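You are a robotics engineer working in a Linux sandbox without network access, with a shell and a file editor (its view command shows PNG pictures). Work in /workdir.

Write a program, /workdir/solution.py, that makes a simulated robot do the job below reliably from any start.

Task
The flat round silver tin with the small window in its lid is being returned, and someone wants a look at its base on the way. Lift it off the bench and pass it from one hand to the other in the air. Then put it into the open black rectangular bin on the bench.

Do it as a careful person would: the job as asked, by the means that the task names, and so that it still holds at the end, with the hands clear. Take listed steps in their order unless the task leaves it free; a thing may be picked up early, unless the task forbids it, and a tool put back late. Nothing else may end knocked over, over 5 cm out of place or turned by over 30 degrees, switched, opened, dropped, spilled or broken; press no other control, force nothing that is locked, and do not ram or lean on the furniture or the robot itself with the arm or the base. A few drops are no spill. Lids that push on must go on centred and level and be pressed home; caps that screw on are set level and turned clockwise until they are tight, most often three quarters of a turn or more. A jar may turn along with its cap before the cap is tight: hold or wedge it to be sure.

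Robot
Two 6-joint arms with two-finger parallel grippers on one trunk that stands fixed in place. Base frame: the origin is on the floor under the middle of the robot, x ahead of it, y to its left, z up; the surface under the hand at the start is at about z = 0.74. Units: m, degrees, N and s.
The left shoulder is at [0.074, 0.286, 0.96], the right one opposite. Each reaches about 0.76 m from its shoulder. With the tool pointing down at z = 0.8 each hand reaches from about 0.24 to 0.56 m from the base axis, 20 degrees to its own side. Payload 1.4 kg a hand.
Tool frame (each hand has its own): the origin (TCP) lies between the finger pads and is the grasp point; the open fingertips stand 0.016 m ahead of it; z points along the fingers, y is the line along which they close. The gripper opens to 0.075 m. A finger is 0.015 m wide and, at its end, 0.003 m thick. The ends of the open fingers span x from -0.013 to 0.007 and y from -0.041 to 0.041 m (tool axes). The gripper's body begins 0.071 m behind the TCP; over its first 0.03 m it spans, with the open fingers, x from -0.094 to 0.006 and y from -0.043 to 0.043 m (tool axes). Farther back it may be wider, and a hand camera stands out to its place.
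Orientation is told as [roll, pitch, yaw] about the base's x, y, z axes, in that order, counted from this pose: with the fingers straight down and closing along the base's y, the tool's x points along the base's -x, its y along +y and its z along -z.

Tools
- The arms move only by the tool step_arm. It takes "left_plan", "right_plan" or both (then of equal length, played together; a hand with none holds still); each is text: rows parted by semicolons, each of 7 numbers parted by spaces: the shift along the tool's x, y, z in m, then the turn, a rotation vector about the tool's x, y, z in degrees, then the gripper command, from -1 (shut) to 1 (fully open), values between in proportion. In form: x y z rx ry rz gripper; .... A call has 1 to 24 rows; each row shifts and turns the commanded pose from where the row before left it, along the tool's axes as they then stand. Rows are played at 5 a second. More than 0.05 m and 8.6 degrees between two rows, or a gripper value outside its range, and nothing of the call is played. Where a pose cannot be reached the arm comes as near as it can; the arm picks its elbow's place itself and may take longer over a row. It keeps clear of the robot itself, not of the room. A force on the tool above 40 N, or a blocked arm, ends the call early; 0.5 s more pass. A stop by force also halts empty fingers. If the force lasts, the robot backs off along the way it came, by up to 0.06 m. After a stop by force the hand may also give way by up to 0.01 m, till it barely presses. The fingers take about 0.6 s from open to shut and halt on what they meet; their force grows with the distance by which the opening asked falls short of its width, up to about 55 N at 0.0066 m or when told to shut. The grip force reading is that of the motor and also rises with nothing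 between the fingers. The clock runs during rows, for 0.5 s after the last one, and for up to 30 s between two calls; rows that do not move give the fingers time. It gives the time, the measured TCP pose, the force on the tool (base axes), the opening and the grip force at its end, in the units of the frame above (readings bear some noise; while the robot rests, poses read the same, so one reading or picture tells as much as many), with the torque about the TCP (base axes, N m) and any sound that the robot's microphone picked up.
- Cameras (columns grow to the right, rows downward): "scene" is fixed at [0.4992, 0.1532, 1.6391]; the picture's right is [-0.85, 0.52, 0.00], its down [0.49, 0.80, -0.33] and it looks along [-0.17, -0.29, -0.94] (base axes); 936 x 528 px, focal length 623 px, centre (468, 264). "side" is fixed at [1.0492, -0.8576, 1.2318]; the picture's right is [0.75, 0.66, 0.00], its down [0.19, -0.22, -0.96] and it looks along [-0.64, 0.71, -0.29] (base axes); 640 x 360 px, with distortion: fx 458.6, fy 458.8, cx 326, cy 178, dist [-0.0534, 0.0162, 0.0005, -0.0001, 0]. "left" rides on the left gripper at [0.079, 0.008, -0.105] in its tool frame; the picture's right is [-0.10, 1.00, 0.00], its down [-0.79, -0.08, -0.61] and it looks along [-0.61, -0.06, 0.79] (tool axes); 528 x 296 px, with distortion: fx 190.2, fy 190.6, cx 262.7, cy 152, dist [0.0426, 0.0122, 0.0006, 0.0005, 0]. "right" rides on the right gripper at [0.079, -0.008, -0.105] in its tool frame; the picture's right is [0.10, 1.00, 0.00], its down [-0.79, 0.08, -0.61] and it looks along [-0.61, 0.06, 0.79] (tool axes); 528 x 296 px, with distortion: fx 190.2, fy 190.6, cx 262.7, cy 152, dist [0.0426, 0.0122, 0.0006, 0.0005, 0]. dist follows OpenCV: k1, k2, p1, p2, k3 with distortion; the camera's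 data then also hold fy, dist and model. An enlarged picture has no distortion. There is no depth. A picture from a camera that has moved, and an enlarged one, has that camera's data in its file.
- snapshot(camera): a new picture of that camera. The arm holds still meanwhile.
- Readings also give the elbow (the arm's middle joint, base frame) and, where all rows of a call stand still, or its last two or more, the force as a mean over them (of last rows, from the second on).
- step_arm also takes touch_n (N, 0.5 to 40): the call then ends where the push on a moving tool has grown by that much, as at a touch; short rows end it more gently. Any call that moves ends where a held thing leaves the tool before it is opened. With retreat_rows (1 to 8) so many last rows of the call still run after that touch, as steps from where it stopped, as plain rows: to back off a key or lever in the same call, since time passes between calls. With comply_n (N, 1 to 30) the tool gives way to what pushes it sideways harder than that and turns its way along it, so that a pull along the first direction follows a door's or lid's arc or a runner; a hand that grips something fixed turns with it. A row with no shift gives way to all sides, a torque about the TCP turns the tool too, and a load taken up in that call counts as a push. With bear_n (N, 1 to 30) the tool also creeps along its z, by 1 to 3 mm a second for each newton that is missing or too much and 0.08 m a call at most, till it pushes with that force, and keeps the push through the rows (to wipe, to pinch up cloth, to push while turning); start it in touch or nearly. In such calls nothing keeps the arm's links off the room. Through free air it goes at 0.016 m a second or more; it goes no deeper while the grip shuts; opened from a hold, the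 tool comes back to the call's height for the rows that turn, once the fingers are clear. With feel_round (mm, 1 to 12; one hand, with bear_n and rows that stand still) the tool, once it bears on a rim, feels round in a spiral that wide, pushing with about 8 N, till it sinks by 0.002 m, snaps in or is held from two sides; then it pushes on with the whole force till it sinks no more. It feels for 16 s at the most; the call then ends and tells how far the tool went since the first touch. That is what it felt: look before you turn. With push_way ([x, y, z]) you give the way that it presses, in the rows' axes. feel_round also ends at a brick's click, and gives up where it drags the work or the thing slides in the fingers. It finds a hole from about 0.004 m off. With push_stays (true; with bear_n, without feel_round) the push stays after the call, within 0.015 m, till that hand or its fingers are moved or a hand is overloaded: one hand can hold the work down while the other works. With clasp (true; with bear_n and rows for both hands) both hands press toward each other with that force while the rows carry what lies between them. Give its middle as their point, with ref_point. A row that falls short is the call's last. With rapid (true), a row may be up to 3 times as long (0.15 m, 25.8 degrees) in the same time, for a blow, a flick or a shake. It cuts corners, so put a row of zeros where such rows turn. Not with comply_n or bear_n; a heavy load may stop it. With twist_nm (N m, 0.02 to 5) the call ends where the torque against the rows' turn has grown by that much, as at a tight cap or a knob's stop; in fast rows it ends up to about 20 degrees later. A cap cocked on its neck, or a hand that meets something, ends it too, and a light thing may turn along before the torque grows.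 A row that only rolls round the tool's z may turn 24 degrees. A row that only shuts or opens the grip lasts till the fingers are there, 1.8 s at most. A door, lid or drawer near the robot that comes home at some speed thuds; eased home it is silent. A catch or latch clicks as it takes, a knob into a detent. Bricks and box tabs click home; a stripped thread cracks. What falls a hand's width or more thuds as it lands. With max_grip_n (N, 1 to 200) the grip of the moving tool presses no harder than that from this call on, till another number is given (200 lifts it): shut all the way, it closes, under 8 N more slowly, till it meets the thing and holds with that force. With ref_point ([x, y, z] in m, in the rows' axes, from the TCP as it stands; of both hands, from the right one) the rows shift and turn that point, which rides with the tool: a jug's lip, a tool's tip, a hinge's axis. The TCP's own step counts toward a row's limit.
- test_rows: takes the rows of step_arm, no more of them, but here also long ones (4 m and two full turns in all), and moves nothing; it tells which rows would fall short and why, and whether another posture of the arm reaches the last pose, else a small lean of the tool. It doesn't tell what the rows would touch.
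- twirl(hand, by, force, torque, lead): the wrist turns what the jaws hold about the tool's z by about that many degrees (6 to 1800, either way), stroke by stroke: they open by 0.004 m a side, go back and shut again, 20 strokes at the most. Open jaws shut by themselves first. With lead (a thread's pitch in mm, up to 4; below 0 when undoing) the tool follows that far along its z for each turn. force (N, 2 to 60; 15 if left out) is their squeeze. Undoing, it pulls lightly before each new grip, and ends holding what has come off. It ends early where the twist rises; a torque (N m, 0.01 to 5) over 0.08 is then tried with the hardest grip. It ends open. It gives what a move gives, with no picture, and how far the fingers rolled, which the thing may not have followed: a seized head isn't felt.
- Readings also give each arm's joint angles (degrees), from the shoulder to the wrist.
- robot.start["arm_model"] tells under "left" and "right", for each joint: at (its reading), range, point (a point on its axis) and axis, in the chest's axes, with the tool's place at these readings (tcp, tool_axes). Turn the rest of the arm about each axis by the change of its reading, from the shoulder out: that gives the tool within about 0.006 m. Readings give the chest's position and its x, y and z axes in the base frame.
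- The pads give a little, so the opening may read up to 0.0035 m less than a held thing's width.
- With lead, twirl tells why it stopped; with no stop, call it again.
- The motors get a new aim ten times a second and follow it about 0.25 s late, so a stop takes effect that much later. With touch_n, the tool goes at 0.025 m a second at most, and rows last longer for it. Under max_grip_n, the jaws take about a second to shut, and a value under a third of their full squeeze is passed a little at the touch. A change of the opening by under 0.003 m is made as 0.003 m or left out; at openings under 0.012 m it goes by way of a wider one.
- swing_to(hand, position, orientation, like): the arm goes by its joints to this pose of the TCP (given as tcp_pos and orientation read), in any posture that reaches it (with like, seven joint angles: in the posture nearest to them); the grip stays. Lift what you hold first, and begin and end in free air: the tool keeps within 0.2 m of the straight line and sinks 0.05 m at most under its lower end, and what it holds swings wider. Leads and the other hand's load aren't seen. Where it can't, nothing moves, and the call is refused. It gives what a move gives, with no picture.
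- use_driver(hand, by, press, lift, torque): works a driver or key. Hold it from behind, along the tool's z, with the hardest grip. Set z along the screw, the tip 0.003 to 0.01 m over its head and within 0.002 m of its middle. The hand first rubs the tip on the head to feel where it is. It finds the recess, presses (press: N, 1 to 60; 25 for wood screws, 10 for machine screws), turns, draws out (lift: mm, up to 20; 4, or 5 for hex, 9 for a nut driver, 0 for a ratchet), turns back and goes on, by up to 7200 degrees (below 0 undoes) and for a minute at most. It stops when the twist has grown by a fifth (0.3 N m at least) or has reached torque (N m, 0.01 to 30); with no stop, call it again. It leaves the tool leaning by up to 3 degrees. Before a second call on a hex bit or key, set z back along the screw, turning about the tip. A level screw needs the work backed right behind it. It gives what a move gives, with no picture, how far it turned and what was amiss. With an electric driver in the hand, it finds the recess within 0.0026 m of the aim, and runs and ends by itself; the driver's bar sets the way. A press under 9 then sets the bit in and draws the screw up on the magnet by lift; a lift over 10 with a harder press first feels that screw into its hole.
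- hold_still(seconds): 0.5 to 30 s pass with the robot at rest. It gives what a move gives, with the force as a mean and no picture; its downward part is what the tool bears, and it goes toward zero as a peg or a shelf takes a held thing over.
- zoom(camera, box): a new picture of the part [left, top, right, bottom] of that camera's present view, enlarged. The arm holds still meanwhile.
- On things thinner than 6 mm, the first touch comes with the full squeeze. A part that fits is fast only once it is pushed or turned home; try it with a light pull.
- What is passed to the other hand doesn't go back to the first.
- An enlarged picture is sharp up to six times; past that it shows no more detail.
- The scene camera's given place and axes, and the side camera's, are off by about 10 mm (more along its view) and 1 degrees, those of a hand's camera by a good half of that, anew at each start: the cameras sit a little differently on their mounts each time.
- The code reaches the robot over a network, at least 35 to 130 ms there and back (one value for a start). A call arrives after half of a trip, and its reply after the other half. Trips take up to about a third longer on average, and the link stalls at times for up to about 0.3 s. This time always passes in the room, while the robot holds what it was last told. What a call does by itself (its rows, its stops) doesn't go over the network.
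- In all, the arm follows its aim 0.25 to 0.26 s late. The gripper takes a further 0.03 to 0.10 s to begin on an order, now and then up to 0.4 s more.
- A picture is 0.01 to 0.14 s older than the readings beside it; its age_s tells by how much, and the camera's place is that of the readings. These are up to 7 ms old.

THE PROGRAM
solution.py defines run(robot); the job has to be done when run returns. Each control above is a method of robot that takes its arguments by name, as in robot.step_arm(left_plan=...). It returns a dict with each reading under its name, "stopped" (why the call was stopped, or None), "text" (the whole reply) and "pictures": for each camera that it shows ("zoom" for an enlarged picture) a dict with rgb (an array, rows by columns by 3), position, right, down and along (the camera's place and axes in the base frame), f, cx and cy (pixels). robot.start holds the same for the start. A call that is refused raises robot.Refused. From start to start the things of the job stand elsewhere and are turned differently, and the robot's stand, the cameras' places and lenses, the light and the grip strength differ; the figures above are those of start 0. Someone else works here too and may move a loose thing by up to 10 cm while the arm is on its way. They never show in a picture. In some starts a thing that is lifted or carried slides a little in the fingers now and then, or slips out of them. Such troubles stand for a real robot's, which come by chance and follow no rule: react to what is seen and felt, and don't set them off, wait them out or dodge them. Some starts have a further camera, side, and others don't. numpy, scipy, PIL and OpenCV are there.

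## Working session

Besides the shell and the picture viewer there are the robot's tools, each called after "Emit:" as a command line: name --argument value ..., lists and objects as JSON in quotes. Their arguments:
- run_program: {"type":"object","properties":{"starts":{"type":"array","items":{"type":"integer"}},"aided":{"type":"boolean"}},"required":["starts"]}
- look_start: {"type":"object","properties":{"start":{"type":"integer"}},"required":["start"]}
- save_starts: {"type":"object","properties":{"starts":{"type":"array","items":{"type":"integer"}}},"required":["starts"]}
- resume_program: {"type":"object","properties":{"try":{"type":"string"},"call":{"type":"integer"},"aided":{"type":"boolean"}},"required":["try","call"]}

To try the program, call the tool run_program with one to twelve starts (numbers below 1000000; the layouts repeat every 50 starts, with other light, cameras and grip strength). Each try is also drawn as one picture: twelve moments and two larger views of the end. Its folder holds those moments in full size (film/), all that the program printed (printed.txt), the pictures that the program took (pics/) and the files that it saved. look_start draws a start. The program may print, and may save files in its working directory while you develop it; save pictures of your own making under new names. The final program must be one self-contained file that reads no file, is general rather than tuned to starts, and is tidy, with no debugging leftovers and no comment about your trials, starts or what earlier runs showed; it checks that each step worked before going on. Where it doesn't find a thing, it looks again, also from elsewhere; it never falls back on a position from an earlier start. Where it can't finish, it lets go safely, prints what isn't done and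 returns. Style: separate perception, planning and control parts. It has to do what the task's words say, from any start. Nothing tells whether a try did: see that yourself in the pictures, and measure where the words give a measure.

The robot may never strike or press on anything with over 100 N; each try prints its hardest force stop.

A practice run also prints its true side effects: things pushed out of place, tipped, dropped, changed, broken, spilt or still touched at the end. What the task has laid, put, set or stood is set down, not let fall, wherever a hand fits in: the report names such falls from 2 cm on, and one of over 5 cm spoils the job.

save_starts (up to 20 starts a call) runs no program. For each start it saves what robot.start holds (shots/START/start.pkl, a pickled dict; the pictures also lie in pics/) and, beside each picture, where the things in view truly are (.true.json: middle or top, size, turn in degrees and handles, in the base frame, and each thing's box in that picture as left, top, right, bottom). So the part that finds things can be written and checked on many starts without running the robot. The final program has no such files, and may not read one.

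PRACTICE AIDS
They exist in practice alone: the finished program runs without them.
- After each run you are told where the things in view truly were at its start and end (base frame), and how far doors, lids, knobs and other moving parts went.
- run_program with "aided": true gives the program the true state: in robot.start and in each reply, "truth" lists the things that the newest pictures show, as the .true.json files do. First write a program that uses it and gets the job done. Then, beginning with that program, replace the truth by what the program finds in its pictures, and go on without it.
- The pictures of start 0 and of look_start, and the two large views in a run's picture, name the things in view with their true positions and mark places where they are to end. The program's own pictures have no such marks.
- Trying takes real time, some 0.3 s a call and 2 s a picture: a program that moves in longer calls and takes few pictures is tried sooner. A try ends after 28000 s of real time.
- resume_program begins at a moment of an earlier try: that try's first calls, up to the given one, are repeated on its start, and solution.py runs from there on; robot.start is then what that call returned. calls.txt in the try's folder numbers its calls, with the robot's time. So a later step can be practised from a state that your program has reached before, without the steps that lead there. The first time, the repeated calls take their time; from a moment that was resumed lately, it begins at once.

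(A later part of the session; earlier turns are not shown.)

```bash
cd /workdir && cat src/b_perception.py
```

```text
# ======================================================================================
# Perception
# ======================================================================================

# The outline of one finger as its hand camera sees it: tool axes, mm, y counted from the pad.
FINGER_BACK = np.array([(6.5, 2.4, 13), (6.5, 3.9, 5), (6.5, 5.6, -5), (6.5, 7.7, -15),
                        (6.5, 12.1, -25), (6.5, 16.3, -35), (6.5, 20.5, -45), (6.5, 23.2, -52)]) / 1000
FINGER_FRONT = np.array([(-8, 0.8, 13), (-14, 0.6, 6), (-22, 0.8, -3), (-31, 1.5, -13),
                         (-40, 2.1, -23), (-50, 3.0, -33)]) / 1000
FINGER_TIP = np.array([6.5, 1.0, 12.7]) / 1000
ALONG_Y = np.array([0.0, 1.0, 0.0])
TONES = np.array([[1 / 3, 1 / 3, 1 / 3], [2, -1, -1], [0, 1.5, -1.5]], np.float32).T
ANY_TONE, BRIGHTNESS, WOOD_TONE = np.zeros(3), np.array([1.0, 0.0, 0.0]), np.array([0.0, 2.0, 0.0])
FAINT_EDGE = 0.1
FIXED_CAMERA_SLANT = 1.0
HAND_CAMERA_SLANT = 5.0
FAR_ASKEW = 9.0


def camera_pose(picture):
    axes = np.array([picture["right"], picture["down"], picture["along"]], float).T
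    return Pose(np.array(picture["position"], float), Rotation.from_matrix(axes).as_matrix())


class View:
    """A picture with its camera's pose."""

    def __init__(self, picture, pose):
        self.pose = pose
        self.focal = np.array([picture["f"], picture.get("fy", picture["f"])])
        self.centre = np.array([picture["cx"], picture["cy"]]) - 0.5
        self.distortion = picture.get("dist")
        self.colours = cv2.GaussianBlur(picture["rgb"].astype(np.float32), (0, 0), 0.8) + 15
        self.hidden = np.zeros(self.colours.shape[:2], np.uint8)

    def pixels(self, points):
        local = self.pose.inward(points)
        depth = np.maximum(local[..., 2], 0.01)
        x, y = local[..., 0] / depth, local[..., 1] / depth
        if self.distortion is not None:
            k1, k2, p1, p2, k3 = self.distortion
            r2 = np.minimum(x * x + y * y, 4.0)
            bulge = 1 + r2 * (k1 + r2 * (k2 + r2 * k3))
            x, y = (x * bulge + 2 * p1 * x * y + p2 * (r2 + 2 * x * x),
                    y * bulge + 2 * p2 * x * y + p1 * (r2 + 2 * y * y))
        return np.stack([x, y], axis=-1) * self.focal + self.centre

    def pixels_per_metre(self, point):
        return self.focal[0] / np.linalg.norm(point - self.pose.at)

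    def near(self, places):
        """Those of these places that are near enough for the things of the job to be told from others."""
        return places[self.focal[0] / np.linalg.norm(places - self.pose.at, axis=1) > 330]

    def hide(self, points):
        """Mark the part of the picture that a convex body with these corners covers."""
        hull = cv2.convexHull(np.round(self.pixels(points)).astype(np.int32))
        cv2.fillConvexPoly(self.hidden, hull, 1)
        cv2.polylines(self.hidden, [hull], True, 1, thickness=5)

    def hide_gripper(self, tool, opening):
        finger = np.vstack([FINGER_BACK, FINGER_FRONT, [(0.0065, 0, -0.06), (-0.093, 0.003, -0.06)]])
        for side in (1, -1):
            self.hide(tool.outward((finger + ALONG_Y * opening / 2) * [1, side, 1]))
        reach = opening / 2 + 0.028
        self.hide(tool.outward([(x, y, z) for x in (0.008, -0.093) for y in (-reach, reach)
                                for z in (-0.054, -0.13)]))

    def read(self, pixels):
        """The colours at these pixels, and whether each is in plain sight."""
        flat = pixels.reshape(-1, 2).astype(np.float32)
        rows = np.resize(flat, (len(flat) // 4096 + 1, 4096, 2))
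        colours = cv2.remap(self.colours, rows, None, cv2.INTER_LINEAR, borderMode=cv2.BORDER_REPLICATE)
        hidden = cv2.remap(self.hidden, rows, None, cv2.INTER_NEAREST, borderValue=1)
        return (colours.reshape(-1, 3)[:len(flat)].reshape(pixels.shape[:-1] + (3,)),
                hidden.reshape(-1)[:len(flat)].reshape(pixels.shape[:-1]) == 0)

    def tones(self, pixels):
        """As `read`, but as log brightness, redness and yellowness, which the light changes little."""
        colours, in_sight = self.read(pixels)
        return np.log(colours) @ TONES, in_sight

    def tones_at(self, points):
        return self.tones(self.pixels(points))


@dataclass
class Outline:
    """Edge points of a thing. `rising` points to the side of an edge that has more of the tone `cue`."""

    points: np.ndarray
    tangents: np.ndarray
    rising: np.ndarray
    cue: np.ndarray

    @staticmethod
    def of(points, tangents, rising=0.0, cue=ANY_TONE):
        return Outline(*np.broadcast_arrays(np.asarray(points, float), tangents, rising, cue))

    @staticmethod
    def of_line(start, end, count, rising=0.0, cue=ANY_TONE):
        shares = (np.arange(count)[:, None] + 0.5) / count
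        return Outline.of(start + shares * (end - start), unit(end - start), rising, cue)

    @staticmethod
    def joined(parts):
        return Outline(*(np.vstack([getattr(part, name) for part in parts])
                         for name in ("points", "tangents", "rising", "cue")))

    def where(self, wanted):
        return Outline(self.points[wanted], self.tangents[wanted], self.rising[wanted], self.cue[wanted])


@dataclass
class Sighting:
    """Where a thing was seen, the share of its outline in sight and the share of that which fits."""

    pose: Pose
    in_sight: float
    fitting: float


def edge_directions(view, pose, outline):
    """The outline's pixels, with the directions along it and across it (to the rising side)."""
    pixels = view.pixels(pose.outward(outline.points))
    along = unit(view.pixels(pose.outward(outline.points + 1e-4 * outline.tangents)) - pixels + 1e-12)
    across = np.stack([-along[:, 1], along[:, 0]], axis=-1)
    rising = view.pixels(pose.outward(outline.points + 1e-4 * outline.rising)) - pixels
    return pixels, along, np.where((rising * across).sum(axis=1, keepdims=True) < 0, -across, across)


def nearby_edges(view, pose, outline, reach):
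    """For each outline point, its few best edges: how many pixels off they lie and how clear they are."""
    pixels, along, across = edge_directions(view, pose, outline)
    offsets = np.arange(-np.ceil(reach) - 1.25, np.ceil(reach) + 1.3, 0.25)
    line = pixels[:, None] + offsets[:, None] * across[:, None]
    colours = np.mean([view.read(line + aside * along[:, None])[0] for aside in (-1.5, 0, 1.5)], axis=0)
    steps = np.log(colours[:, 8:] / colours[:, :-8]) @ TONES
    linear = (colours[:, 8:] - colours[:, :-8]).mean(axis=2) / colours.mean(axis=(1, 2))[:, None]
    steps[..., 0] = linear
    strength = np.where(outline.cue.any(axis=1)[:, None], np.einsum("pkt,pt->pk", steps, outline.cue),
                        np.linalg.norm(steps, axis=2))
    middle = np.maximum(strength[:, 1:-1], 0)
    peaks = middle * (middle >= strength[:, 2:]) * (middle > strength[:, :-2]) * view.read(line[:, 5:-5])[1]
    best = np.argsort(-peaks, axis=1)[:, :6]
    peaks = np.take_along_axis(peaks, best, axis=1)
    return offsets[5:-5][best], peaks ** 2 / (peaks ** 2 + FAINT_EDGE ** 2)


def best_step(slopes, offsets, clearness, changes, reach, tries):
    """The step in the fitted values that lays most outline points on edges, sought from many beginnings."""
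    size = slopes.shape[1]
    narrowing = np.linalg.cholesky(np.linalg.inv(np.eye(size) + 0.5 * slopes.T @ slopes / len(slopes) / reach ** 2))
    steps = np.random.default_rng(0).normal(size=(tries, size)) @ narrowing.T
    steps[0] = 0
    for blur in np.r_[np.geomspace(max(reach / 3, 0.8), 0.8, 8), 0.8]:
        misses = offsets - (steps @ slopes.T)[..., None]
        pulls = clearness / (1 + (misses / blur) ** 2) ** 2
        chosen = pulls.argmax(axis=2)[..., None]
        weights = np.take_along_axis(pulls, chosen, axis=2)[..., 0] / (2 * blur ** 2)
        aims = np.take_along_axis(np.broadcast_to(offsets, misses.shape), chosen, axis=2)[..., 0]
        stiffness = (slopes.T * weights[:, None]) @ slopes + np.eye(size)
        steps = np.linalg.solve(stiffness, ((weights * aims) @ slopes - changes)[..., None])[..., 0]
    support = (clearness / (1 + (offsets - (steps @ slopes.T)[..., None]) ** 2)).max(axis=2).sum(axis=1)
    return steps[np.argmax(support - ((changes + steps) ** 2).sum(axis=1))]


def fit_outline(view, place, outline_from, spread, reach):
    """Robust fit of a thing's outline to the edges within `reach` pixels of it.

    `place` gives the thing's pose for a vector of changes whose likely sizes are `spread`;
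    `outline_from` gives its outline for the camera's position in the thing's frame.
    """
    changes = np.zeros(len(spread))
    for window, tries in ((reach, 150), (reach / 2, 60), (3.0, 20), (2.0, 1)):
        pose = place(changes * spread)
        outline = outline_from(pose.inward(view.pose.at))
        pixels, _, across = edge_directions(view, pose, outline)
        slopes = np.stack([
            ((view.pixels(place((changes + 0.01 * step) * spread).outward(outline.points)) - pixels)
             * across).sum(axis=1) / 0.01 for step in np.eye(len(spread))], axis=1)
        changes += best_step(slopes, *nearby_edges(view, pose, outline, max(window, 2.0)), changes, window, tries)
    pose = place(changes * spread)
    outline = outline_from(pose.inward(view.pose.at))
    offsets, clearness = nearby_edges(view, pose, outline, 2.0)
    in_sight = view.tones_at(pose.outward(outline.points))[1]
    fits = in_sight & ((np.abs(offsets) <= 1.25) & (clearness > 0.3)).any(axis=1)
    return Sighting(pose, float(in_sight.mean()), float(fits.sum() / max(in_sight.sum(), 1)))


def grid(*ranges):
    return np.stack(np.meshgrid(*ranges, indexing="ij"), axis=-1).reshape(-1, len(ranges))


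def best_apart(scores, places, apart, count):
    """Indices of the highest scores whose places lie some way from each other."""
    scores, chosen = scores.copy(), []
    while len(chosen) < count and len(scores) and scores.max() > 0:
        chosen.append(int(scores.argmax()))
        scores[np.linalg.norm(places - places[chosen[-1]], axis=1) < apart] = 0
    return chosen


def best_of(options):
    """Of pairs of a score and a choice, the best choice, or None if there are none."""
    return max(options, key=lambda option: option[0])[1] if options else None


def mean_where(values, wanted):
    return (values * wanted).sum(axis=-1) / np.maximum(wanted.sum(axis=-1), 1)


# ---- The hand camera's place on its gripper ------------------------------------------

def finger_outline(opening, side):
    """The edges of the finger on this side (1 or -1) of the tool's y."""
    back, front, tip = ((points + ALONG_Y * opening / 2) * [1, side, 1]
                        for points in (FINGER_BACK, FINGER_FRONT, FINGER_TIP))
    lines = [Outline.of_line(a, b, 3) for corners in (back, front) for a, b in zip(corners, corners[1:])]
    return Outline.joined([*lines, Outline.of([tip] * 3, ALONG_Y)])


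def find_mount(picture, nominal, opening):
    """The hand camera's true pose in the tool frame, from the fingers in its picture."""
    view = View(picture, Pose(np.zeros(3), np.eye(3)))
    outline = Outline.joined([finger_outline(opening, side) for side in (1, -1)])
    normals = edge_directions(view, nominal.inverse(), outline)[2]
    shifts = grid(np.arange(-13, 13.1), np.arange(-13.5, 14, 1.5), np.arange(-26, 27, 2.0)) / 1000
    pixels = view.pixels(nominal.inward(outline.points) - shifts[:, None])
    steps = np.linalg.norm(view.tones(pixels + 1.5 * normals)[0] - view.tones(pixels - 1.5 * normals)[0], axis=2)
    rough = nominal.shifted(nominal.axes @ shifts[np.argmax((steps / (steps + 0.15)).mean(axis=1))])
    fit = fit_outline(view, lambda change: rough.nudged(change).inverse(), lambda _: outline,
                      np.array([0.006] * 3 + [0.5] * 3), 3.5)
    return fit.pose.inverse() if fit.fitting > 0.6 else nominal


# ---- The tin: its frame lies in its middle, with z out of the face that is seen --------

def spokes(count):
    angles = np.arange(count) * 2 * np.pi / count
    return np.stack([np.cos(angles), np.sin(angles), np.zeros(count)], axis=1)


def tin_hull(tin):
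    return tin.outward(np.vstack([TIN_RADIUS * spokes(16) + side * UP * TIN_HEIGHT / 2 for side in (1, -1)]))


def face_outline(with_window):
    out, top = spokes(48), UP * TIN_HEIGHT / 2
    along = np.cross(UP, out)
    parts = [Outline.of(TIN_RADIUS * out + top, along, -out, BRIGHTNESS)]
    if with_window:
        parts.append(Outline.of(WINDOW_RADIUS * out[::2] + top, along[::2], out[::2], BRIGHTNESS))
    return Outline.joined(parts)


def tin_likeness(view, places, axes, with_window):
    """How much the picture looks like the tin's top face at each of these places (at most 1)."""
    out, top = spokes(16), UP * TIN_HEIGHT / 2
    probes = np.vstack([0.025 * out, 0.041 * out, 0.012 * out[::2], 0.005 * out[::4]]) + top
    tones, in_sight = view.tones_at(places[:, None] + probes @ axes.T)
    face, around, middle = np.split(tones[..., 0], [16, 32], axis=1)
    face_seen, around_seen, middle_seen = np.split(in_sight, [16, 32], axis=1)
    level = mean_where(face, face_seen)[:, None]
    stands_out = mean_where(np.tanh((face - around) / 0.25), face_seen & around_seen)
    uneven = mean_where(np.minimum(np.abs(face - level), 0.25), face_seen)
    colour = np.abs(mean_where(tones[:, :16, 1], face_seen)) + np.abs(mean_where(tones[:, :16, 2], face_seen))
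    window = np.tanh(mean_where(level - middle, middle_seen) / 0.25)
    score = (0.6 * stands_out + 0.4 * window if with_window else stands_out) - 1.5 * uneven - 0.3 * colour
    return score * ((face_seen & around_seen).mean(axis=1) > 0.4)


def fit_tin(view, rough, outline_from, spread, reach):
    """Fit the tin's place and tilt; its turn about its own axis stays as in `rough`."""
    return fit_outline(view, lambda change: rough * upright(0, 0, 0).nudged(np.r_[change, 0.0]),
                       outline_from, spread, reach)


def find_tin(view, places, slant, with_window):
    """The tin lying within about `slant` degrees of level near one of these places, or None."""
    places = places[view.tones_at(places)[1]]
    if len(places) == 0:
        return None
    found = []
    for index in best_apart(tin_likeness(view, places, np.eye(3), with_window), places, 0.02, 6):
        fit = fit_tin(view, upright(*places[index]), lambda _: face_outline(with_window),
                      np.array([0.02] * 3 + [slant] * 2), 0.007 * view.pixels_per_metre(places[index]))
        likeness = tin_likeness(view, fit.pose.at[None], fit.pose.axes, with_window)[0]
        note("tin?", fit=fit, likeness=likeness, window=with_window)
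        if fit.fitting > 0.72 and fit.in_sight > 0.5 and likeness + fit.fitting > (1.25 if with_window else 1.4):
            found.append((likeness + fit.fitting, fit.pose))
    return best_of(found)


def body_outline(camera):
    """All edges of the tin that a camera at this place in its frame can see."""
    out = spokes(48)
    along = np.cross(UP, out)
    facing = out @ camera > TIN_RADIUS
    parts = []
    for side in (1, -1):
        face = side * UP * TIN_HEIGHT / 2
        slope = side * unit(camera - face)[2]
        seen = facing | (slope > 0.05)
        parts.append(Outline.of(TIN_RADIUS * out[seen] + face, along[seen]))
        if side == 1 and slope > 0.15:
            parts.append(Outline.of(WINDOW_RADIUS * out[::2] + face, along[::2], out[::2], BRIGHTNESS))
        graze = np.degrees(np.arccos(min(TIN_RADIUS / np.linalg.norm(camera[:2]), 1)))
        flank = TIN_RADIUS * turn("z", bearing(camera) + side * graze)[:, 0]
        parts.append(Outline.of_line(flank - 0.9 * face, flank + 0.9 * face, 7))
    return Outline.joined(parts)


def gripped_outline(camera, held):
    """The outline of a tin that is `held` by its rim, with the near finger in place of what that covers."""
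    side = np.sign(held.outward(camera)[1])
    body, finger = body_outline(camera), finger_outline(2 * TIN_RADIUS, side)
    finger = finger.where(finger.points[:, 2] > -0.02)
    return Outline.joined([body.where(side * held.outward(body.points)[:, 1] < 0.85 * TIN_RADIUS),
                           Outline.of(held.inward(finger.points), finger.tangents @ held.axes)])


def body_likeness(view, pose, outline_from, shifts):
    """How well edges follow the tin's outline round a smooth, colourless wall, for each shift of `pose`."""
    camera = pose.inward(view.pose.at)
    outline = outline_from(camera)
    _, along, across = edge_directions(view, pose, outline)
    pixels = view.pixels(pose.outward(outline.points) + shifts[:, None])
    steps = [np.linalg.norm(view.tones(pixels + 1.5 * way)[0] - view.tones(pixels - 1.5 * way)[0], axis=2)
             for way in (across, along)]
    edges = mean_where((steps[0] - steps[1]) / (steps[0] + steps[1] + 0.15), view.read(pixels)[1])
    wall = TIN_RADIUS * turn("z", bearing(camera) + np.arange(-50, 51, 12.5)[:, None])[..., 0]
    upper, lower = (view.tones_at(pose.outward(wall + side * UP * 0.007) + shifts[:, None])[0] for side in (1, -1))
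    colour = np.linalg.norm((upper + lower)[..., 1:] / 2, axis=2).mean(axis=1)
    return edges - 0.5 * colour - 0.5 * np.linalg.norm(upper - lower, axis=2).mean(axis=1)


def find_body(view, expected, outline_from, shifts, fit_from):
    """The tin near one of these shifts of the `expected` pose, the nearer the likelier, or None."""
    def scores(pose, shifts):
        off = np.linalg.norm(pose.at + shifts - expected.at, axis=1) / reach
        return body_likeness(view, pose, outline_from, shifts) - 0.25 * off ** 2 / (off ** 2 + 0.15)

    reach = np.abs(shifts).max()
    found = []
    for shift in [np.zeros(3), *shifts[best_apart(scores(expected, shifts) + 1, shifts, 0.006, 5)]]:
        fit = fit_from(expected.shifted(shift))
        score = fit.fitting + scores(fit.pose, np.zeros((1, 3)))[0]
        note("body?", score=score, fit=fit)
        if score > 0.65 and fit.in_sight > 0.4:
            found.append((score, fit.pose))
    return best_of(found)


def find_offered_tin(view, expected, held, reach):
    """The tin that the other hand has `held` by its rim, within about `reach` of where it is expected, or None."""
    def outline_from(camera):
        return gripped_outline(camera, held)

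    sideways = np.arange(-reach, reach + 1e-6, 1.5 / view.pixels_per_metre(expected.at))
    shifts = grid(sideways, sideways, np.linspace(-reach, reach, 7))
    spread = np.array([0.006] * 3 + [HAND_CAMERA_SLANT] * 2)
    return find_body(view, expected, outline_from, shifts @ turn_between(UP, unit(expected.at - view.pose.at)).T,
                     lambda rough: fit_tin(view, rough, outline_from, spread, 5.0))


def find_held_tin(view, tool, held):
    """The tin's pose in the tool frame, where it may have slid or swung since it was `held`, or None."""
    def fit_from(rough):
        def place(change):
            return tool * (tool.inverse() * rough).nudged(np.array([change[0], 0, change[1], 0, change[2], 0]))

        return fit_outline(view, place, body_outline, np.array([0.004, 0.004, 8.0]), 8.0)

    slides = np.linspace(-0.018, 0.018, 37)
    seen = find_body(view, tool * held, body_outline, grid(slides, [0.0], slides[::2]) @ tool.axes.T, fit_from)
    note("held", held=seen and tool.inverse() * seen, was=held, tin=seen)
    return seen and tool.inverse() * seen


def places_near(centre, reach, step, heights=(0.0,)):
    """Level grids of places round `centre`, at these heights over it."""
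    offsets = np.arange(-reach, reach + step / 2, step)
    return centre + grid(offsets, offsets, heights)


def bench_places(step, height):
    """A grid at this height over the part of the bench that the arms can get at."""
    return grid(np.arange(0.2, 0.83, step), np.arange(-0.55, 0.55, step), [BENCH_Z + height])


def on_bench(view, point, height):
    """Where the camera's ray through `point` comes down to this height over the bench."""
    ray = point - view.pose.at
    return view.pose.at + ray * (BENCH_Z + height - view.pose.at[2]) / ray[2]


def find_clutter(view, tin):
    """Places round the tin where the picture shows something of another colour than wood or grey."""
    places = places_near(tin.at, 0.1, 0.004)
    view.hide(tin_hull(tin))
    tones, in_sight = view.tones_at(places)
    colours = tones[:, 1:]
    wood = np.median(colours[in_sight], axis=0)
    share = np.clip(colours @ wood / (wood @ wood), -0.3, 1.6)
    strange = in_sight & (np.linalg.norm(colours - share[:, None] * wood, axis=1) > 0.4)
    side = round(len(places) ** 0.5)
    solid = cv2.morphologyEx(strange.reshape(side, side).astype(np.uint8), cv2.MORPH_OPEN, np.ones((2, 2)))
    return places[solid.ravel() > 0]


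# ---- The bin: its frame lies on the bench under its middle ----------------------------

BIN_CORNERS = np.c_[np.array([(1, -1), (1, 1), (-1, 1), (-1, -1)]) * BIN_HALF, np.zeros(4)]
BIN_SIDES = [(BIN_CORNERS[index], BIN_CORNERS[(index + 1) % 4], outward)
             for index, outward in enumerate(spokes(4))]


def floor_outline(camera):
    """The edges between the bin's floor and its darker walls that can be seen through its mouth."""
    corners = BIN_CORNERS - np.sign(BIN_CORNERS) * BIN_WALL + UP * BIN_FLOOR
    edges = Outline.joined([Outline.of_line(corners[index], corners[(index + 1) % 4], 16, -outward, BRIGHTNESS)
                            for index, outward in enumerate(spokes(4))])
    at_rim = edges.points + (camera - edges.points) * (BIN_HEIGHT - BIN_FLOOR) / (camera[2] - BIN_FLOOR)
    return edges.where((np.abs(at_rim[:, :2]) < BIN_HALF - BIN_WALL - 0.004).all(axis=1))


def bin_outline(camera):
    """The bin's silhouette, with the redder bench beyond it, and the edges of its lighter rim and floor."""
    rim = UP * BIN_HEIGHT
    facing = [(camera - start) @ outward > 0 for start, _, outward in BIN_SIDES]
    parts = [floor_outline(camera)]
    for index, (start, end, outward) in enumerate(BIN_SIDES):
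        trim = 0.008 * unit(end - start)
        first, last = start + trim, end - trim
        count = round(np.linalg.norm(end - start) / 0.008)
        foot = 0 if facing[index] else rim
        parts.append(Outline.of_line(first + foot, last + foot, count, outward, WOOD_TONE))
        if facing[index]:
            parts.append(Outline.of_line(first + rim, last + rim, count // 2, -outward, BRIGHTNESS))
        else:
            inner = rim - BIN_WALL * outward
            parts.append(Outline.of_line(first + inner, last + inner, count // 2, outward, BRIGHTNESS))
        if facing[index] != facing[index - 1]:
            corner = start - 0.001 * np.sign(start)
            beyond = np.sign(start)
            parts.append(Outline.of_line(corner + 0.1 * rim, corner + 0.9 * rim, 7, beyond, WOOD_TONE))
    return Outline.joined(parts)


def fit_bin(view, rough, slant):
    """The bin near a rough pose: within about `slant` degrees of its tilt, and about as far below the camera."""
    camera = view.pose.at

    def place(change):
        pose = rough.nudged(change * [1, 1, 0, 1, 1, 1])
        scale = (rough.inward(camera)[2] - change[2]) / pose.inward(camera)[2]
        return Pose(camera + scale * (pose.at - camera), pose.axes)

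    return fit_outline(view, place, bin_outline, np.array([0.015, 0.015, 0.012, slant, slant, 4.0]),
                       0.03 * view.pixels_per_metre(rough.at))


def bin_likeness(view, places, axes):
    """How much the picture looks like a colourless box on redder or brighter ground at each place."""
    contrast, seen, inner_tones = [], [], []
    for start, end, outward in BIN_SIDES:
        side = np.linspace(start, end, 11)[1::2]
        facing = (view.pose.at - places - axes @ start) @ (axes @ outward) > 0
        inner, inner_seen = view.tones_at(places[:, None] + (side - 0.011 * outward + UP * BIN_HEIGHT) @ axes.T)
        outer, outer_seen = view.tones_at(places[:, None] + (side + 0.011 * outward) @ axes.T
                                          + ~facing[:, None, None] * BIN_HEIGHT * axes[:, 2])
        step = outer - inner
        contrast.append(np.tanh((step[..., 1] + 0.4 * np.maximum(step[..., 0], 0)) / 0.2))
        seen.append(inner_seen & outer_seen)
        inner_tones.append(inner)
    contrast, seen, inner_tones = (np.concatenate(part, axis=1) for part in (contrast, seen, inner_tones))
    redness = inner_tones[..., 1]
    uneven = mean_where(np.abs(redness - mean_where(redness, seen)[:, None]), seen)
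    return (mean_where(contrast, seen) - 2 * uneven) * np.minimum(seen.mean(axis=1) / 0.7, 1)


def guess_bin(view, places, yaws, tip, count):
    """The likeliest few poses of the bin among these places and yaws, all seen as moved by the pose `tip`."""
    tones, in_sight = view.tones_at(tip.outward(places[:, None] + UP * BIN_HEIGHT + 0.04 * spokes(8)))
    redness = mean_where(tones[..., 1], in_sight)
    plain = mean_where(np.abs(tones[..., 1] - redness[:, None]), in_sight) < 0.08
    likely = tip.outward(places[plain & in_sight.any(axis=1) & (redness < 0.45)])
    if len(likely) == 0:
        return []
    turns = tip.axes @ turn("z", yaws[:, None])
    scores = np.array([bin_likeness(view, likely, axes) for axes in turns])
    return [Pose(likely[index], turns[scores[:, index].argmax()])
            for index in best_apart(scores.max(axis=0), likely, 0.018, count)]


def find_bin(view, places, yaws, slant, wrist=None):
    """The bin near one of these places and yaws, standing within about `slant` degrees of level, or None.

    Given the `wrist` that carries the camera, it is also sought as a hand that is far askew would see it.
    Of fits that are about as good, the one nearest to the middle of the places is taken.
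    """
    pivot = view.pose.at if wrist is None else wrist
    tips = [np.zeros(3)] if wrist is None else [np.zeros(3), *(FAR_ASKEW * spokes(6))]
    found = []
    for tip in tips:
        for rough in guess_bin(view, places, yaws, turn_about(pivot, turn_by(tip)), 3 if tip.any() else 10):
            fit = fit_bin(view, rough, slant)
            likeness = bin_likeness(view, fit.pose.at[None], fit.pose.axes)[0]
            note("bin?", fit=fit, likeness=likeness)
            if fit.fitting > 0.55 and fit.in_sight > 0.35 and likeness > 0.35:
                levelled = turn_about(pivot, turn_between(fit.pose.axes[:, 2], UP)).outward(fit.pose.at)
                off = levelled - places.mean(axis=0)
                aside = 2 * np.linalg.norm(off[:2]) / np.linalg.norm(np.ptp(places, axis=0))
                found.append((likeness + fit.fitting - 0.3 * aside ** 2 - 0.2 * (off[2] / 0.03) ** 2, fit.pose))
    return best_of(found)
```

```bash
cd /workdir && cat src/c_planning.py src/d_control.py
```

```text
# ======================================================================================
# Planning
# ======================================================================================

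class Kinematics:
    """One arm: a turning base, three pitch joints in one plane, a sideways wrist and a roll.

    `skew` turns the tool's axes as the motors tell them into the axes that it truly has.
    """

    MOVING = [0, 1, 3, 4, 5, 6]

    def __init__(self, start, side):
        model = start["arm_model"][side]
        chest = Pose(np.array(start["chest position"]), np.array(start["chest axes"]).T)
        self.flip = np.diag([1.0, 1.0 if side == "right" else -1.0, 1.0])
        self.skew = np.eye(3)
        self.home = np.array(model["at"])[self.MOVING]
        self.limits = np.array(model["range"])[self.MOVING]
        self.pivots = chest.outward(np.array(model["point"])[self.MOVING])
        self.axes = unit(np.array(model["axis"])[self.MOVING] @ chest.axes.T)
        tool_axes = Rotation.from_matrix(np.array(model["tool_axes"]).T).as_matrix()
        self.tool = chest * Pose(np.array(model["tcp"]), tool_axes)
        wrist = self.pivots[5] + self.axes[5] * ((self.pivots[4] - self.pivots[5]) @ self.axes[5])
        self.wrist_in_tool = self.tool.inward(wrist)
        self.base = self.pivots[0] * [1, 1, 0]
        self.shoulder = np.array([np.linalg.norm((self.pivots[1] - self.base)[:2]), self.pivots[1][2]])
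        self.links = np.linalg.norm(np.diff([*self.pivots[1:4], wrist], axis=0), axis=1)
        self.signs = np.sign([self.axes[0] @ UP, 1, 1, 1,
                              np.cross(self.axes[4], self.tool.axes[:, 2]) @ self.axes[1],
                              self.axes[5] @ self.tool.axes[:, 2]])
        self.zero = self.home - self.signs * self._angles(self.tool.at, self.tool.axes)[0]

    def own(self, pose):
        """This arm's counterpart of a pose that is given for the right arm."""
        return Pose(self.flip @ pose.at, self.flip @ pose.axes @ self.flip)

    def _angles(self, at, axes):
        """Geometric joint angles for tool poses, and the reach that is left over."""
        upper, fore, last = self.links
        axes = axes @ self.skew.T
        wrist = at + axes @ self.wrist_in_tool - self.base
        outward = unit(wrist * [1, 1, 0])
        across = np.cross(UP, outward)
        x, z = axes[..., 0], axes[..., 2]
        pitch = np.arctan2((z * outward).sum(-1), z[..., 2])
        pitch = np.where(pitch < -np.pi / 4, pitch + 2 * np.pi, pitch)
        out = (wrist * outward).sum(-1) - last * np.sin(pitch) - self.shoulder[0]
        rise = wrist[..., 2] - last * np.cos(pitch) - self.shoulder[1]
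        span = np.hypot(out, rise)
        elbow = np.arccos(np.clip((span ** 2 - upper ** 2 - fore ** 2) / (2 * upper * fore), -1, 1))
        shoulder = np.arctan2(out, rise) - np.arctan2(fore * np.sin(elbow), upper + fore * np.cos(elbow))
        unrolled = np.cos(pitch)[..., None] * outward - np.sin(pitch)[..., None] * UP
        angles = [np.arctan2(outward[..., 1], outward[..., 0]), shoulder, elbow, pitch - shoulder - elbow,
                  np.arcsin(np.clip((z * across).sum(-1), -1, 1)),
                  np.arctan2((x * np.cross(z, unrolled)).sum(-1), (x * unrolled).sum(-1))]
        return np.degrees(np.stack(angles, axis=-1)), upper + fore - span

    def joints(self, pose):
        return self.zero + self.signs * self._angles(pose.at, pose.axes)[0]

    def slack(self, at, axes):
        """How far tool poses lie inside the arm's range, in metres; a joint's degree counts 3 mm."""
        angles, reach = self._angles(at, axes)
        joints = self.zero + self.signs * angles
        inside = np.minimum(joints - self.limits[:, 0], self.limits[:, 1] - joints).min(axis=-1)
        return np.minimum(reach, 0.003 * (inside - 1))

    def least_slack(self, poses):
        return self.slack(np.array([pose.at for pose in poses]), np.array([pose.axes for pose in poses])).min()

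    def pose(self, joints):
        pose = self.tool.turned(self.skew)
        for pivot, axis, change in reversed(list(zip(self.pivots, self.axes, joints - self.home))):
            pose = turn_about(pivot, turn_by(axis * change)) * pose
        return pose


# ---- Shapes ---------------------------------------------------------------------------

# Slices of a finger, in mm: z, how far its wedge reaches along -x, and its thickness.
FINGER_SLICES = [(16, -6, 3), (6, -14, 5), (-4, -23, 7), (-14, -32, 10), (-24, -41, 14),
                 (-34, -51, 19), (-44, -64, 24), (-54, -93, 28), (-63, -93, 28)]
LOWEST_FINGER_CORNER = np.array([0.0065, 0.0, 0.016])


def hand_points(opening):
    """Points on the surface of a hand, with its wrist and camera, in the tool frame."""
    half = 500 * opening
    points = [(x, side * y, z) for z, far, thick in FINGER_SLICES for side in (1, -1)
              for y in (half, half + thick) for x in np.linspace(far, 7, int((7 - far) / 12) + 2)]
    points += [(x, y, z) for z in (-63, -73, -83) for x in np.linspace(-94, 7, 9) for y in np.linspace(-43, 43, 7)
               if x in (-94, 7) or abs(y) == 43]
    points += [(30 * x - 44, 30 * y, z) for x, y, _ in spokes(10) for z in range(-95, -190, -15)]
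    points += [(-94, y, -104) for y in (-18, 0, 18)]
    points += [(x, 0, -113) for x in range(-8, 80, 12)]
    points += [(88 + x, y, z - 115) for x, z in ((14, 2), (2, -14), (-14, -2), (-2, 14)) for y in (-19, 0, 19)]
    return np.array(points) / 1000


OPEN_HAND = hand_points(FULL_OPENING)


def beyond_corner(a, b):
    """Signed distance from a corner, for points that lie `a` and `b` beyond its two faces."""
    return np.where(np.minimum(a, b) > 0, np.sqrt(a * a + b * b), np.maximum(a, b))


def beyond_walls(points):
    """How far points in the bin's frame lie outside the middle of its walls, seen from above."""
    x, y = (np.abs(points[..., axis]) - (BIN_HALF[axis] - BIN_WALL / 2) for axis in (0, 1))
    return beyond_corner(x, y)


def wall_room(points, spot):
    """How far points in the bin's frame keep from its walls; below 0 if a wall parts them from the `spot`."""
    aside = np.sign(beyond_walls(spot)) * beyond_walls(points) - BIN_WALL / 2
    return beyond_corner(aside, points[..., 2] - BIN_HEIGHT)


def lies_in(bin_pose, point):
    return bool(beyond_walls(bin_pose.inward(point)) < 0)


def rim_grip(tilt):
    """The tool in the tin's frame, gripping across it from above and leaning back by `tilt`."""
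    axes = turn("y", -tilt) @ POINTING_DOWN
    lowest = (OPEN_HAND @ axes[2]).min()
    return Pose(np.array([-axes[0] @ LOWEST_FINGER_CORNER, 0.0, 0.005 - TIN_HEIGHT / 2 - lowest]), axes)


def face_grip(heading, hand_up):
    """The tool in the tin's frame, gripping lid and base; its y points up or down as `hand_up` is 1 or -1."""
    ahead = turn("z", heading)[:, 0]
    axes = np.stack([np.cross(hand_up * UP, ahead), hand_up * UP, ahead], axis=1)
    return Pose(axes @ [0.003, 0.0, -0.017], axes)


def shortfall(value, wanted):
    return np.maximum(wanted - value, 0)


def cheapest(options):
    return best_of([(-cost, choice) for cost, choice in options])


# ---- Picking up -----------------------------------------------------------------------

TRUNK_FRONT = 0.15
CAMERA_IN_TOOL = np.array([0.079, 0.0, -0.105])
# A steep hand leaves no room for the other one; a flat hand's camera keeps its fingers off the bench.
TILT_COSTS = np.array([(0, 25), (15, 6), (25, 1), (35, 0), (45, 1), (52.5, 4), (55, 7), (57.5, 13)]).T


@dataclass
class Pick:
    """A way to take the tin off the bench: the heading of the approach and the hand's tilt."""

    heading: float
    tilt: float

    def grip(self, tin_at):
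        return upright(*tin_at, self.heading) * rim_grip(self.tilt)

    def hover(self, tin_at):
        """Just short of the grip, with the fingers above the lid and the camera high enough to see it."""
        grip = self.grip(tin_at)
        rise = max(0.028, tin_at[2] + 0.072 - grip.outward(CAMERA_IN_TOOL)[2])
        return grip.shifted(turn("z", self.heading) @ [-0.032, 0.0, rise])

    def overlook(self, tin_at):
        """Above all that stands near, with the tin and its surroundings in the camera's sight."""
        tilt = min(self.tilt, 40)
        axes = turn("yz", [-tilt, self.heading]) @ POINTING_DOWN
        camera = tin_at + 0.26 * turn("yz", [-tilt - 17, self.heading]) @ UP
        return Pose(camera - axes @ CAMERA_IN_TOOL, axes)


def plan_pick(arm, tin_at, bin_pose, clutter, rough=False):
    """The reachable pick that keeps clear of the bin, the clutter and the robot, or None.

    Where the places are only `rough`, a pick that just fails is good enough to go and look.
    """
    doubt = 0.04 if rough else 0.0
    radial = bearing(tin_at - arm.base)
    spot = bin_pose.inward(tin_at)
    near = cKDTree(clutter) if len(clutter) else None
    options = []
    for swing, tilt in grid(np.arange(-80, 81, 10), np.arange(0, 57.6, 2.5)):
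        pick = Pick(radial + swing, tilt)
        grip, hover, overlook = pick.grip(tin_at), pick.hover(tin_at), pick.overlook(tin_at)
        stations = [grip, grip.toward(hover, 0.5), hover, hover.toward(overlook, 0.4), overlook]
        slack = arm.least_slack(stations)
        if slack < -0.004 - doubt or arm.least_slack([overlook]) < -doubt / 4:
            continue
        points = np.vstack([station.outward(OPEN_HAND) for station in stations])
        room = min(points[:, 0].min() - TRUNK_FRONT, wall_room(bin_pose.inward(points), spot).min())
        if room < 0.002 - doubt:
            continue
        leeway = 1.0 if near is None else near.query(points[points[:, 2] < tin_at[2] + 0.04])[0].min()
        cost = (np.interp(tilt, *TILT_COSTS) + 0.04 * abs(swing) + 400 * shortfall(slack, 0.015)
                + 300 * shortfall(room, 0.03) + 2000 * shortfall(room, 0.012)
                + 200 * shortfall(leeway, 0.025) + 1000 * shortfall(leeway, 0.012))
        options.append((cost, pick))
    return cheapest(options)


# ---- Showing and passing; poses are given for the right arm, or with it as the giver ---

REST = Pose(np.array([0.33, -0.33, 0.98]), turn("y", -15) @ POINTING_DOWN)
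LOOKOUTS = [REST, Pose(np.array([0.42, -0.14, 0.98]), REST.axes)]
SHOWING_PLACE = np.array([0.50, -0.18, 0.97])
RECEIVING_GRIP = face_grip(195, -1)
IN_LINE = 0.09


def plan_showing(arm, held):
    """A tool pose that turns the held tin's base out to the room."""
    options = []
    for heading, spin in grid(np.arange(-30, 31, 15), np.arange(60, 301, 15)):
        tool = arm.own(Pose(SHOWING_PLACE, turn("zyz", [spin, -90, heading]))) * held.inverse()
        options.append((1000 * shortfall(arm.least_slack([tool]), 0.045) + 0.2 * abs(heading) + 0.02 * spin, tool))
    return cheapest(options)


@dataclass
class Receiving:
    """The taking hand's way to a tin that the other hand holds by its rim."""

    tin: Pose
    in_tin: Pose

    def grip(self, short=0.0):
        grip = self.tin * self.in_tin
        return grip.shifted(-short * grip.axes[:, 2])

    def overlook(self):
        """From above and well back, where the camera sees the lid."""
        lid_side = np.sign(self.in_tin.axes[2, 1])
        raised = self.grip().turned(turn("x", 25 * lid_side))
        return raised.shifted(raised.axes @ [0.0, 0.055 * lid_side, -0.145])


def plan_passing(giver, taker, held, bin_pose):
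    """Where to pass the tin: in easy reach of both arms and, if that can be, not over the bin."""
    options = []
    for x, y, yaw in grid([0.38, 0.42, 0.46], [-0.17, -0.13, -0.09, -0.05], [60, 70, 80, 90]):
        way = Receiving(giver.own(Pose(np.array([x, y, 0.93]), turn("yz", [-20, yaw]))), giver.own(RECEIVING_GRIP))
        slack = min(giver.least_slack([way.tin * held.inverse()]),
                    taker.least_slack([way.overlook(), way.grip(IN_LINE), way.grip()]))
        aside = beyond_walls(bin_pose.inward(way.tin.at))
        options.append((300 * shortfall(slack, 0.045) + 40 * shortfall(aside, 0.07) + 0.01 * abs(yaw - 80) - y, way))
    return cheapest(options)


# ---- Laying down ----------------------------------------------------------------------

LOOKING_DISTANCE = 0.17
RIM_DISTANCE = 0.09
BIN_SPOTS = grid(np.arange(-0.04, 0.041, 0.005), np.arange(-0.072, 0.073, 0.008), [BIN_FLOOR])
# Roll and lean of the hand. Leaning round a tin that is held by its faces lifts the fingers' wedges over the rim.
HAND_TURNS = [(0, 0), *product((-90, 90), (0, 11, 22))]


@dataclass
class Placing:
    """A way to set the tin down: the tool in the bin's frame at the touch, and its way in and out."""

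    tool: Pose
    way_out: np.ndarray
    opening: float

    def station(self, bin_pose, distance):
        return bin_pose * self.tool.shifted(distance * self.way_out)


def resting_height(slant):
    """Height of the tin's middle when it stands on its edge, `slant` degrees from lying flat."""
    return TIN_RADIUS * np.sin(np.radians(slant)) + TIN_HEIGHT / 2 * np.cos(np.radians(slant))


def plan_placing(arm, bin_pose, spots, held, grip_width, present):
    """The reachable way to one of the `spots` (in the bin's frame) that is clear of the walls, or None.

    It leaves the tin as flat as it can, and of like ways it takes the one nearest to the `present`
    tool pose. The hand stays on the robot's side of the bin's far edge, where tall things may stand.
    """
    opening = min(grip_width + 0.03, FULL_OPENING)
    body = np.vstack([hand_points(opening), tin_hull(held)])
    radial = bearing(bin_pose.at - arm.base)
    far_edge = bin_pose.outward(BIN_CORNERS)[:, 0].max()
    options = []
    for swing, tilt, (roll, lean) in product(range(-70, 71, 10), range(0, 56, 5), HAND_TURNS):
        world_axes = turn("yz", [-tilt, radial + swing]) @ POINTING_DOWN @ turn("yz", [-lean, roll])
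        slant = angle_between(world_axes @ held.axes[:, 2], UP)
        if slant > 62:
            continue
        axes = bin_pose.axes.T @ world_axes
        way_out = unit(UP - axes[:, 2])
        ats = spots + resting_height(slant) * UP - axes @ held.at
        slack = np.min([arm.slack(bin_pose.outward(ats + distance * way_out),
                                  np.broadcast_to(world_axes, (len(ats), 3, 3)))
                        for distance in (0, RIM_DISTANCE, LOOKING_DISTANCE)], axis=0)
        ats, slack = ats[slack > 0.002], slack[slack > 0.002]
        if len(ats) == 0:
            continue
        points = np.vstack([body @ axes.T + distance * way_out for distance in (0, 0.015, 0.03, 0.05)])
        low = points[points[:, 2] + ats[0, 2] < BIN_HEIGHT + 0.025]
        room = wall_room(ats[:, None] + low, spots[0]).min(axis=1)
        behind = far_edge - bin_pose.outward(ats + 0.05 * way_out)[:, 0] - (body @ world_axes.T)[:, 0].max()
        costs = (0.06 * slant + 0.012 * abs(swing) + 0.005 * present.gap_to(Pose(present.at, world_axes))[1]
                 + 300 * shortfall(slack, 0.018) + 150 * shortfall(room, 0.022) + 500 * shortfall(room, 0.012)
                 + 100 * shortfall(behind, 0.04) * (far_edge > 0.6))
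        best = int(costs.argmin())
        options.append((costs[best], Placing(Pose(ats[best], axes), way_out, opening)))
    return cheapest(options)


def plan_overview(arm, bin_pose, station, in_sight):
    """A reachable pose near `station`, and no nearer to the other hand, with the bin well in the camera's sight.

    `in_sight` tells of points in the tool frame whether the camera sees them past the fingers and the tin.
    """
    rim = np.vstack([np.linspace(start, end, 6, endpoint=False) for start, end, _ in BIN_SIDES])
    surroundings = bin_pose.outward(np.vstack([scale * rim for scale in (1.0, 1.25, 1.5)]) + UP * BIN_HEIGHT)
    farthest_across = max(arm.own(station).at[1], 0.1)
    options = []
    for change in grid([-0.04, 0.0], [-0.08, -0.04, 0.0, 0.04, 0.08], [0.0, 0.04], range(-24, 25, 8), range(0, 41, 10)):
        shift, swing = change[:3], change[3:]
        pose = station.turned(turn("xy", swing)).shifted(shift)
        if arm.own(pose).at[1] <= farthest_across:
            cost = (20 * (1 - in_sight(pose.inward(surroundings)).mean()) + 15 * np.linalg.norm(shift)
                    + 0.04 * np.linalg.norm(swing) + 2000 * shortfall(arm.least_slack([pose]), 0.012))
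            options.append((cost, pose))
    return cheapest(options)


# ======================================================================================
# Control
# ======================================================================================

ROWS_PER_CALL = 24
ROW_SHIFT = 0.04
ROW_TURN = 7.5
WRIST_PLAY = 3.0
CORRECTION = 0.01
GRIP_FORCE = 35
CLEAR_HEIGHT = BENCH_Z + BIN_HEIGHT + 0.07


class Setback(Exception):
    """A step did not work out, but may on another attempt."""


class Impasse(Exception):
    """The job can't be finished."""


def evenly_along(path, pace):
    """Poses along `path` (a function of 0 to 1) that lie one row apart at this share of full speed."""
    shares = np.linspace(0, 1, 25)
    poses = [path(share) for share in shares]
    gaps = np.array([a.gap_to(b) for a, b in zip(poses, poses[1:])])
    rows = np.r_[0, np.cumsum((gaps / [ROW_SHIFT, ROW_TURN]).max(axis=1) / pace + 1e-9)]
    marks = np.linspace(0, rows[-1], int(rows[-1]) + 2)
    return [path(share) for share in np.interp(marks, rows, shares)]


class Hand:
    """One arm with its gripper and camera. `held` is the tin's pose in the tool frame, or None."""

    def __init__(self, robot, side):
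        self.robot, self.side = robot, side
        self.arm = Kinematics(robot.start, side)
        self.asked_opening = FULL_OPENING
        self.held = None
        self.held_width = 0.0
        self._take_readings(robot.start)
        picture = robot.start["pictures"][side]
        self.told_mount = self.reading.inverse() * camera_pose(picture)
        self.mount = find_mount(picture, self.told_mount, self.opening)

    @property
    def pose(self):
        return self.reading.turned(self.arm.skew)

    def _take_readings(self, reply):
        self.reading = Pose(np.array(reply[f"{self.side}_tcp_pos"]),
                            turn("xyz", reply[f"{self.side}_orientation"]) @ POINTING_DOWN)
        self.opening = reply[f"{self.side}_grip_width"]
        if self.held is not None and self.opening < 0.6 * self.held_width:
            self.held = None
            raise Setback(f"the tin slipped out of the {self.side} hand")

    def _play(self, poses, **limits):
        """Lead the tool from the first of these poses through the others."""
        poses = [pose.turned(self.arm.skew.T) for pose in poses]
        grip = 2 * self.asked_opening / FULL_OPENING - 1
        rows = [" ".join(f"{value:.5f}" for value in (*step.at, *turn_vector(step.axes), grip))
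                for step in (a.inverse() * b for a, b in zip(poses, poses[1:]))]
        for first in range(0, len(rows), ROWS_PER_CALL):
            plan = "; ".join(rows[first:first + ROWS_PER_CALL])
            reply = self.robot.step_arm(**{f"{self.side}_plan": plan}, **limits)
            self._take_readings(reply)
            if reply["stopped"]:
                self.wait(1.5)
                raise Setback(f"the {self.side} arm {reply['stopped']}")

    def wait(self, seconds):
        self._take_readings(self.robot.hold_still(seconds=seconds))

    def slide(self, goal, pace=1.0):
        """Move in a straight line."""
        start = self.pose
        self._play(evenly_along(lambda share: start.toward(goal, share), pace))

    def settle(self, goal, within, pace=1.0, corrections=3):
        """Slide to `goal`, and make up for what the soft joints fall short unless something is in the way.

        Corrections are short, since stuck joints come loose with a jump, and leave out small turns.
        Tells how far the command has got ahead of the tool.
        """
        distance, angle = self.pose.gap_to(goal)
        overreach = np.zeros(3)
        for longest in [np.inf] + [CORRECTION] * corrections:
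            if distance < within and angle < WRIST_PLAY:
                break
            aim = self.pose.toward(goal, 1.0 if distance < longest else longest / distance).at
            self.slide(Pose(aim, goal.axes if angle > WRIST_PLAY else self.pose.axes), pace)
            distance, angle = self.pose.gap_to(goal)
            overreach += aim - self.pose.at
            if distance > 0.035:
                break
        if distance > within + 0.01 or angle > 10:
            raise Setback(f"the {self.side} hand can't get to where it is needed")
        return overreach

    def travel(self, goal, within=0.02):
        """Move through free air with all joints turning evenly, which keeps them in range."""
        distance, angle = self.pose.gap_to(goal)
        if distance > within or angle > 5:
            start, end = self.arm.joints(self.pose), self.arm.joints(goal)
            self._play(evenly_along(lambda share: self.arm.pose(start + share * (end - start)), 1.0))
        distance, angle = self.pose.gap_to(goal)
        if distance > within or angle > 5:
            self.settle(goal, within)

    def rise(self):
        """Go straight up till the hand, with what it holds, is well above what stands on the bench."""
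        body = OPEN_HAND if self.held is None else np.vstack([OPEN_HAND, tin_hull(self.held)])
        missing = CLEAR_HEIGHT - self.pose.outward(body)[:, 2].min()
        if missing > 0.015:
            self.slide(self.pose.shifted(missing * UP), 0.7)

    def park(self):
        self.rise()
        if self.held is None:
            self.asked_opening = FULL_OPENING
        self.travel(self.arm.own(REST), 0.03)

    def open(self, opening=FULL_OPENING):
        """Open the fingers, and make sure that they have."""
        self.held, self.asked_opening = None, opening
        for _ in range(3):
            self._play([self.pose] * 2)
            if self.opening > opening - 0.004:
                return
        raise Setback(f"the {self.side} hand doesn't open")

    def grasp(self, held, width):
        """Shut the fingers on the tin, which should then be this wide and sit about as in `held`."""
        self.asked_opening = 0.0
        self._play([self.pose] * 2, max_grip_n=GRIP_FORCE)
        self.wait(0.5)
        if not -0.0055 < self.opening - width < 0.003:
            self.open()
            raise Setback(f"the {self.side} hand missed the tin")
        self.held, self.held_width = Pose(held.at * [1, 0, 1], held.axes), self.opening

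    def look(self):
        """A picture from the hand's camera; it also tells anew how a held tin sits."""
        picture = self.robot.snapshot(camera=self.side)["pictures"][self.side]
        self.reading = camera_pose(picture) * self.told_mount.inverse()
        view = View(picture, self.pose * self.mount)
        note("look", hand=self)
        view.hide_gripper(self.pose, self.opening)
        if self.held is not None:
            self.held = find_held_tin(view, self.pose, self.held) or self.held
            view.hide(tin_hull(self.pose * self.held))
        return view

    def level_by(self, seen):
        """Learn the tool's skew from a thing that truly stands level; tell where that thing then is."""
        in_tool = self.pose.inverse() * seen
        self.arm.skew = self.reading.axes.T @ turn_between(seen.axes[:, 2], UP) @ self.pose.axes
        return self.pose * in_tool
```

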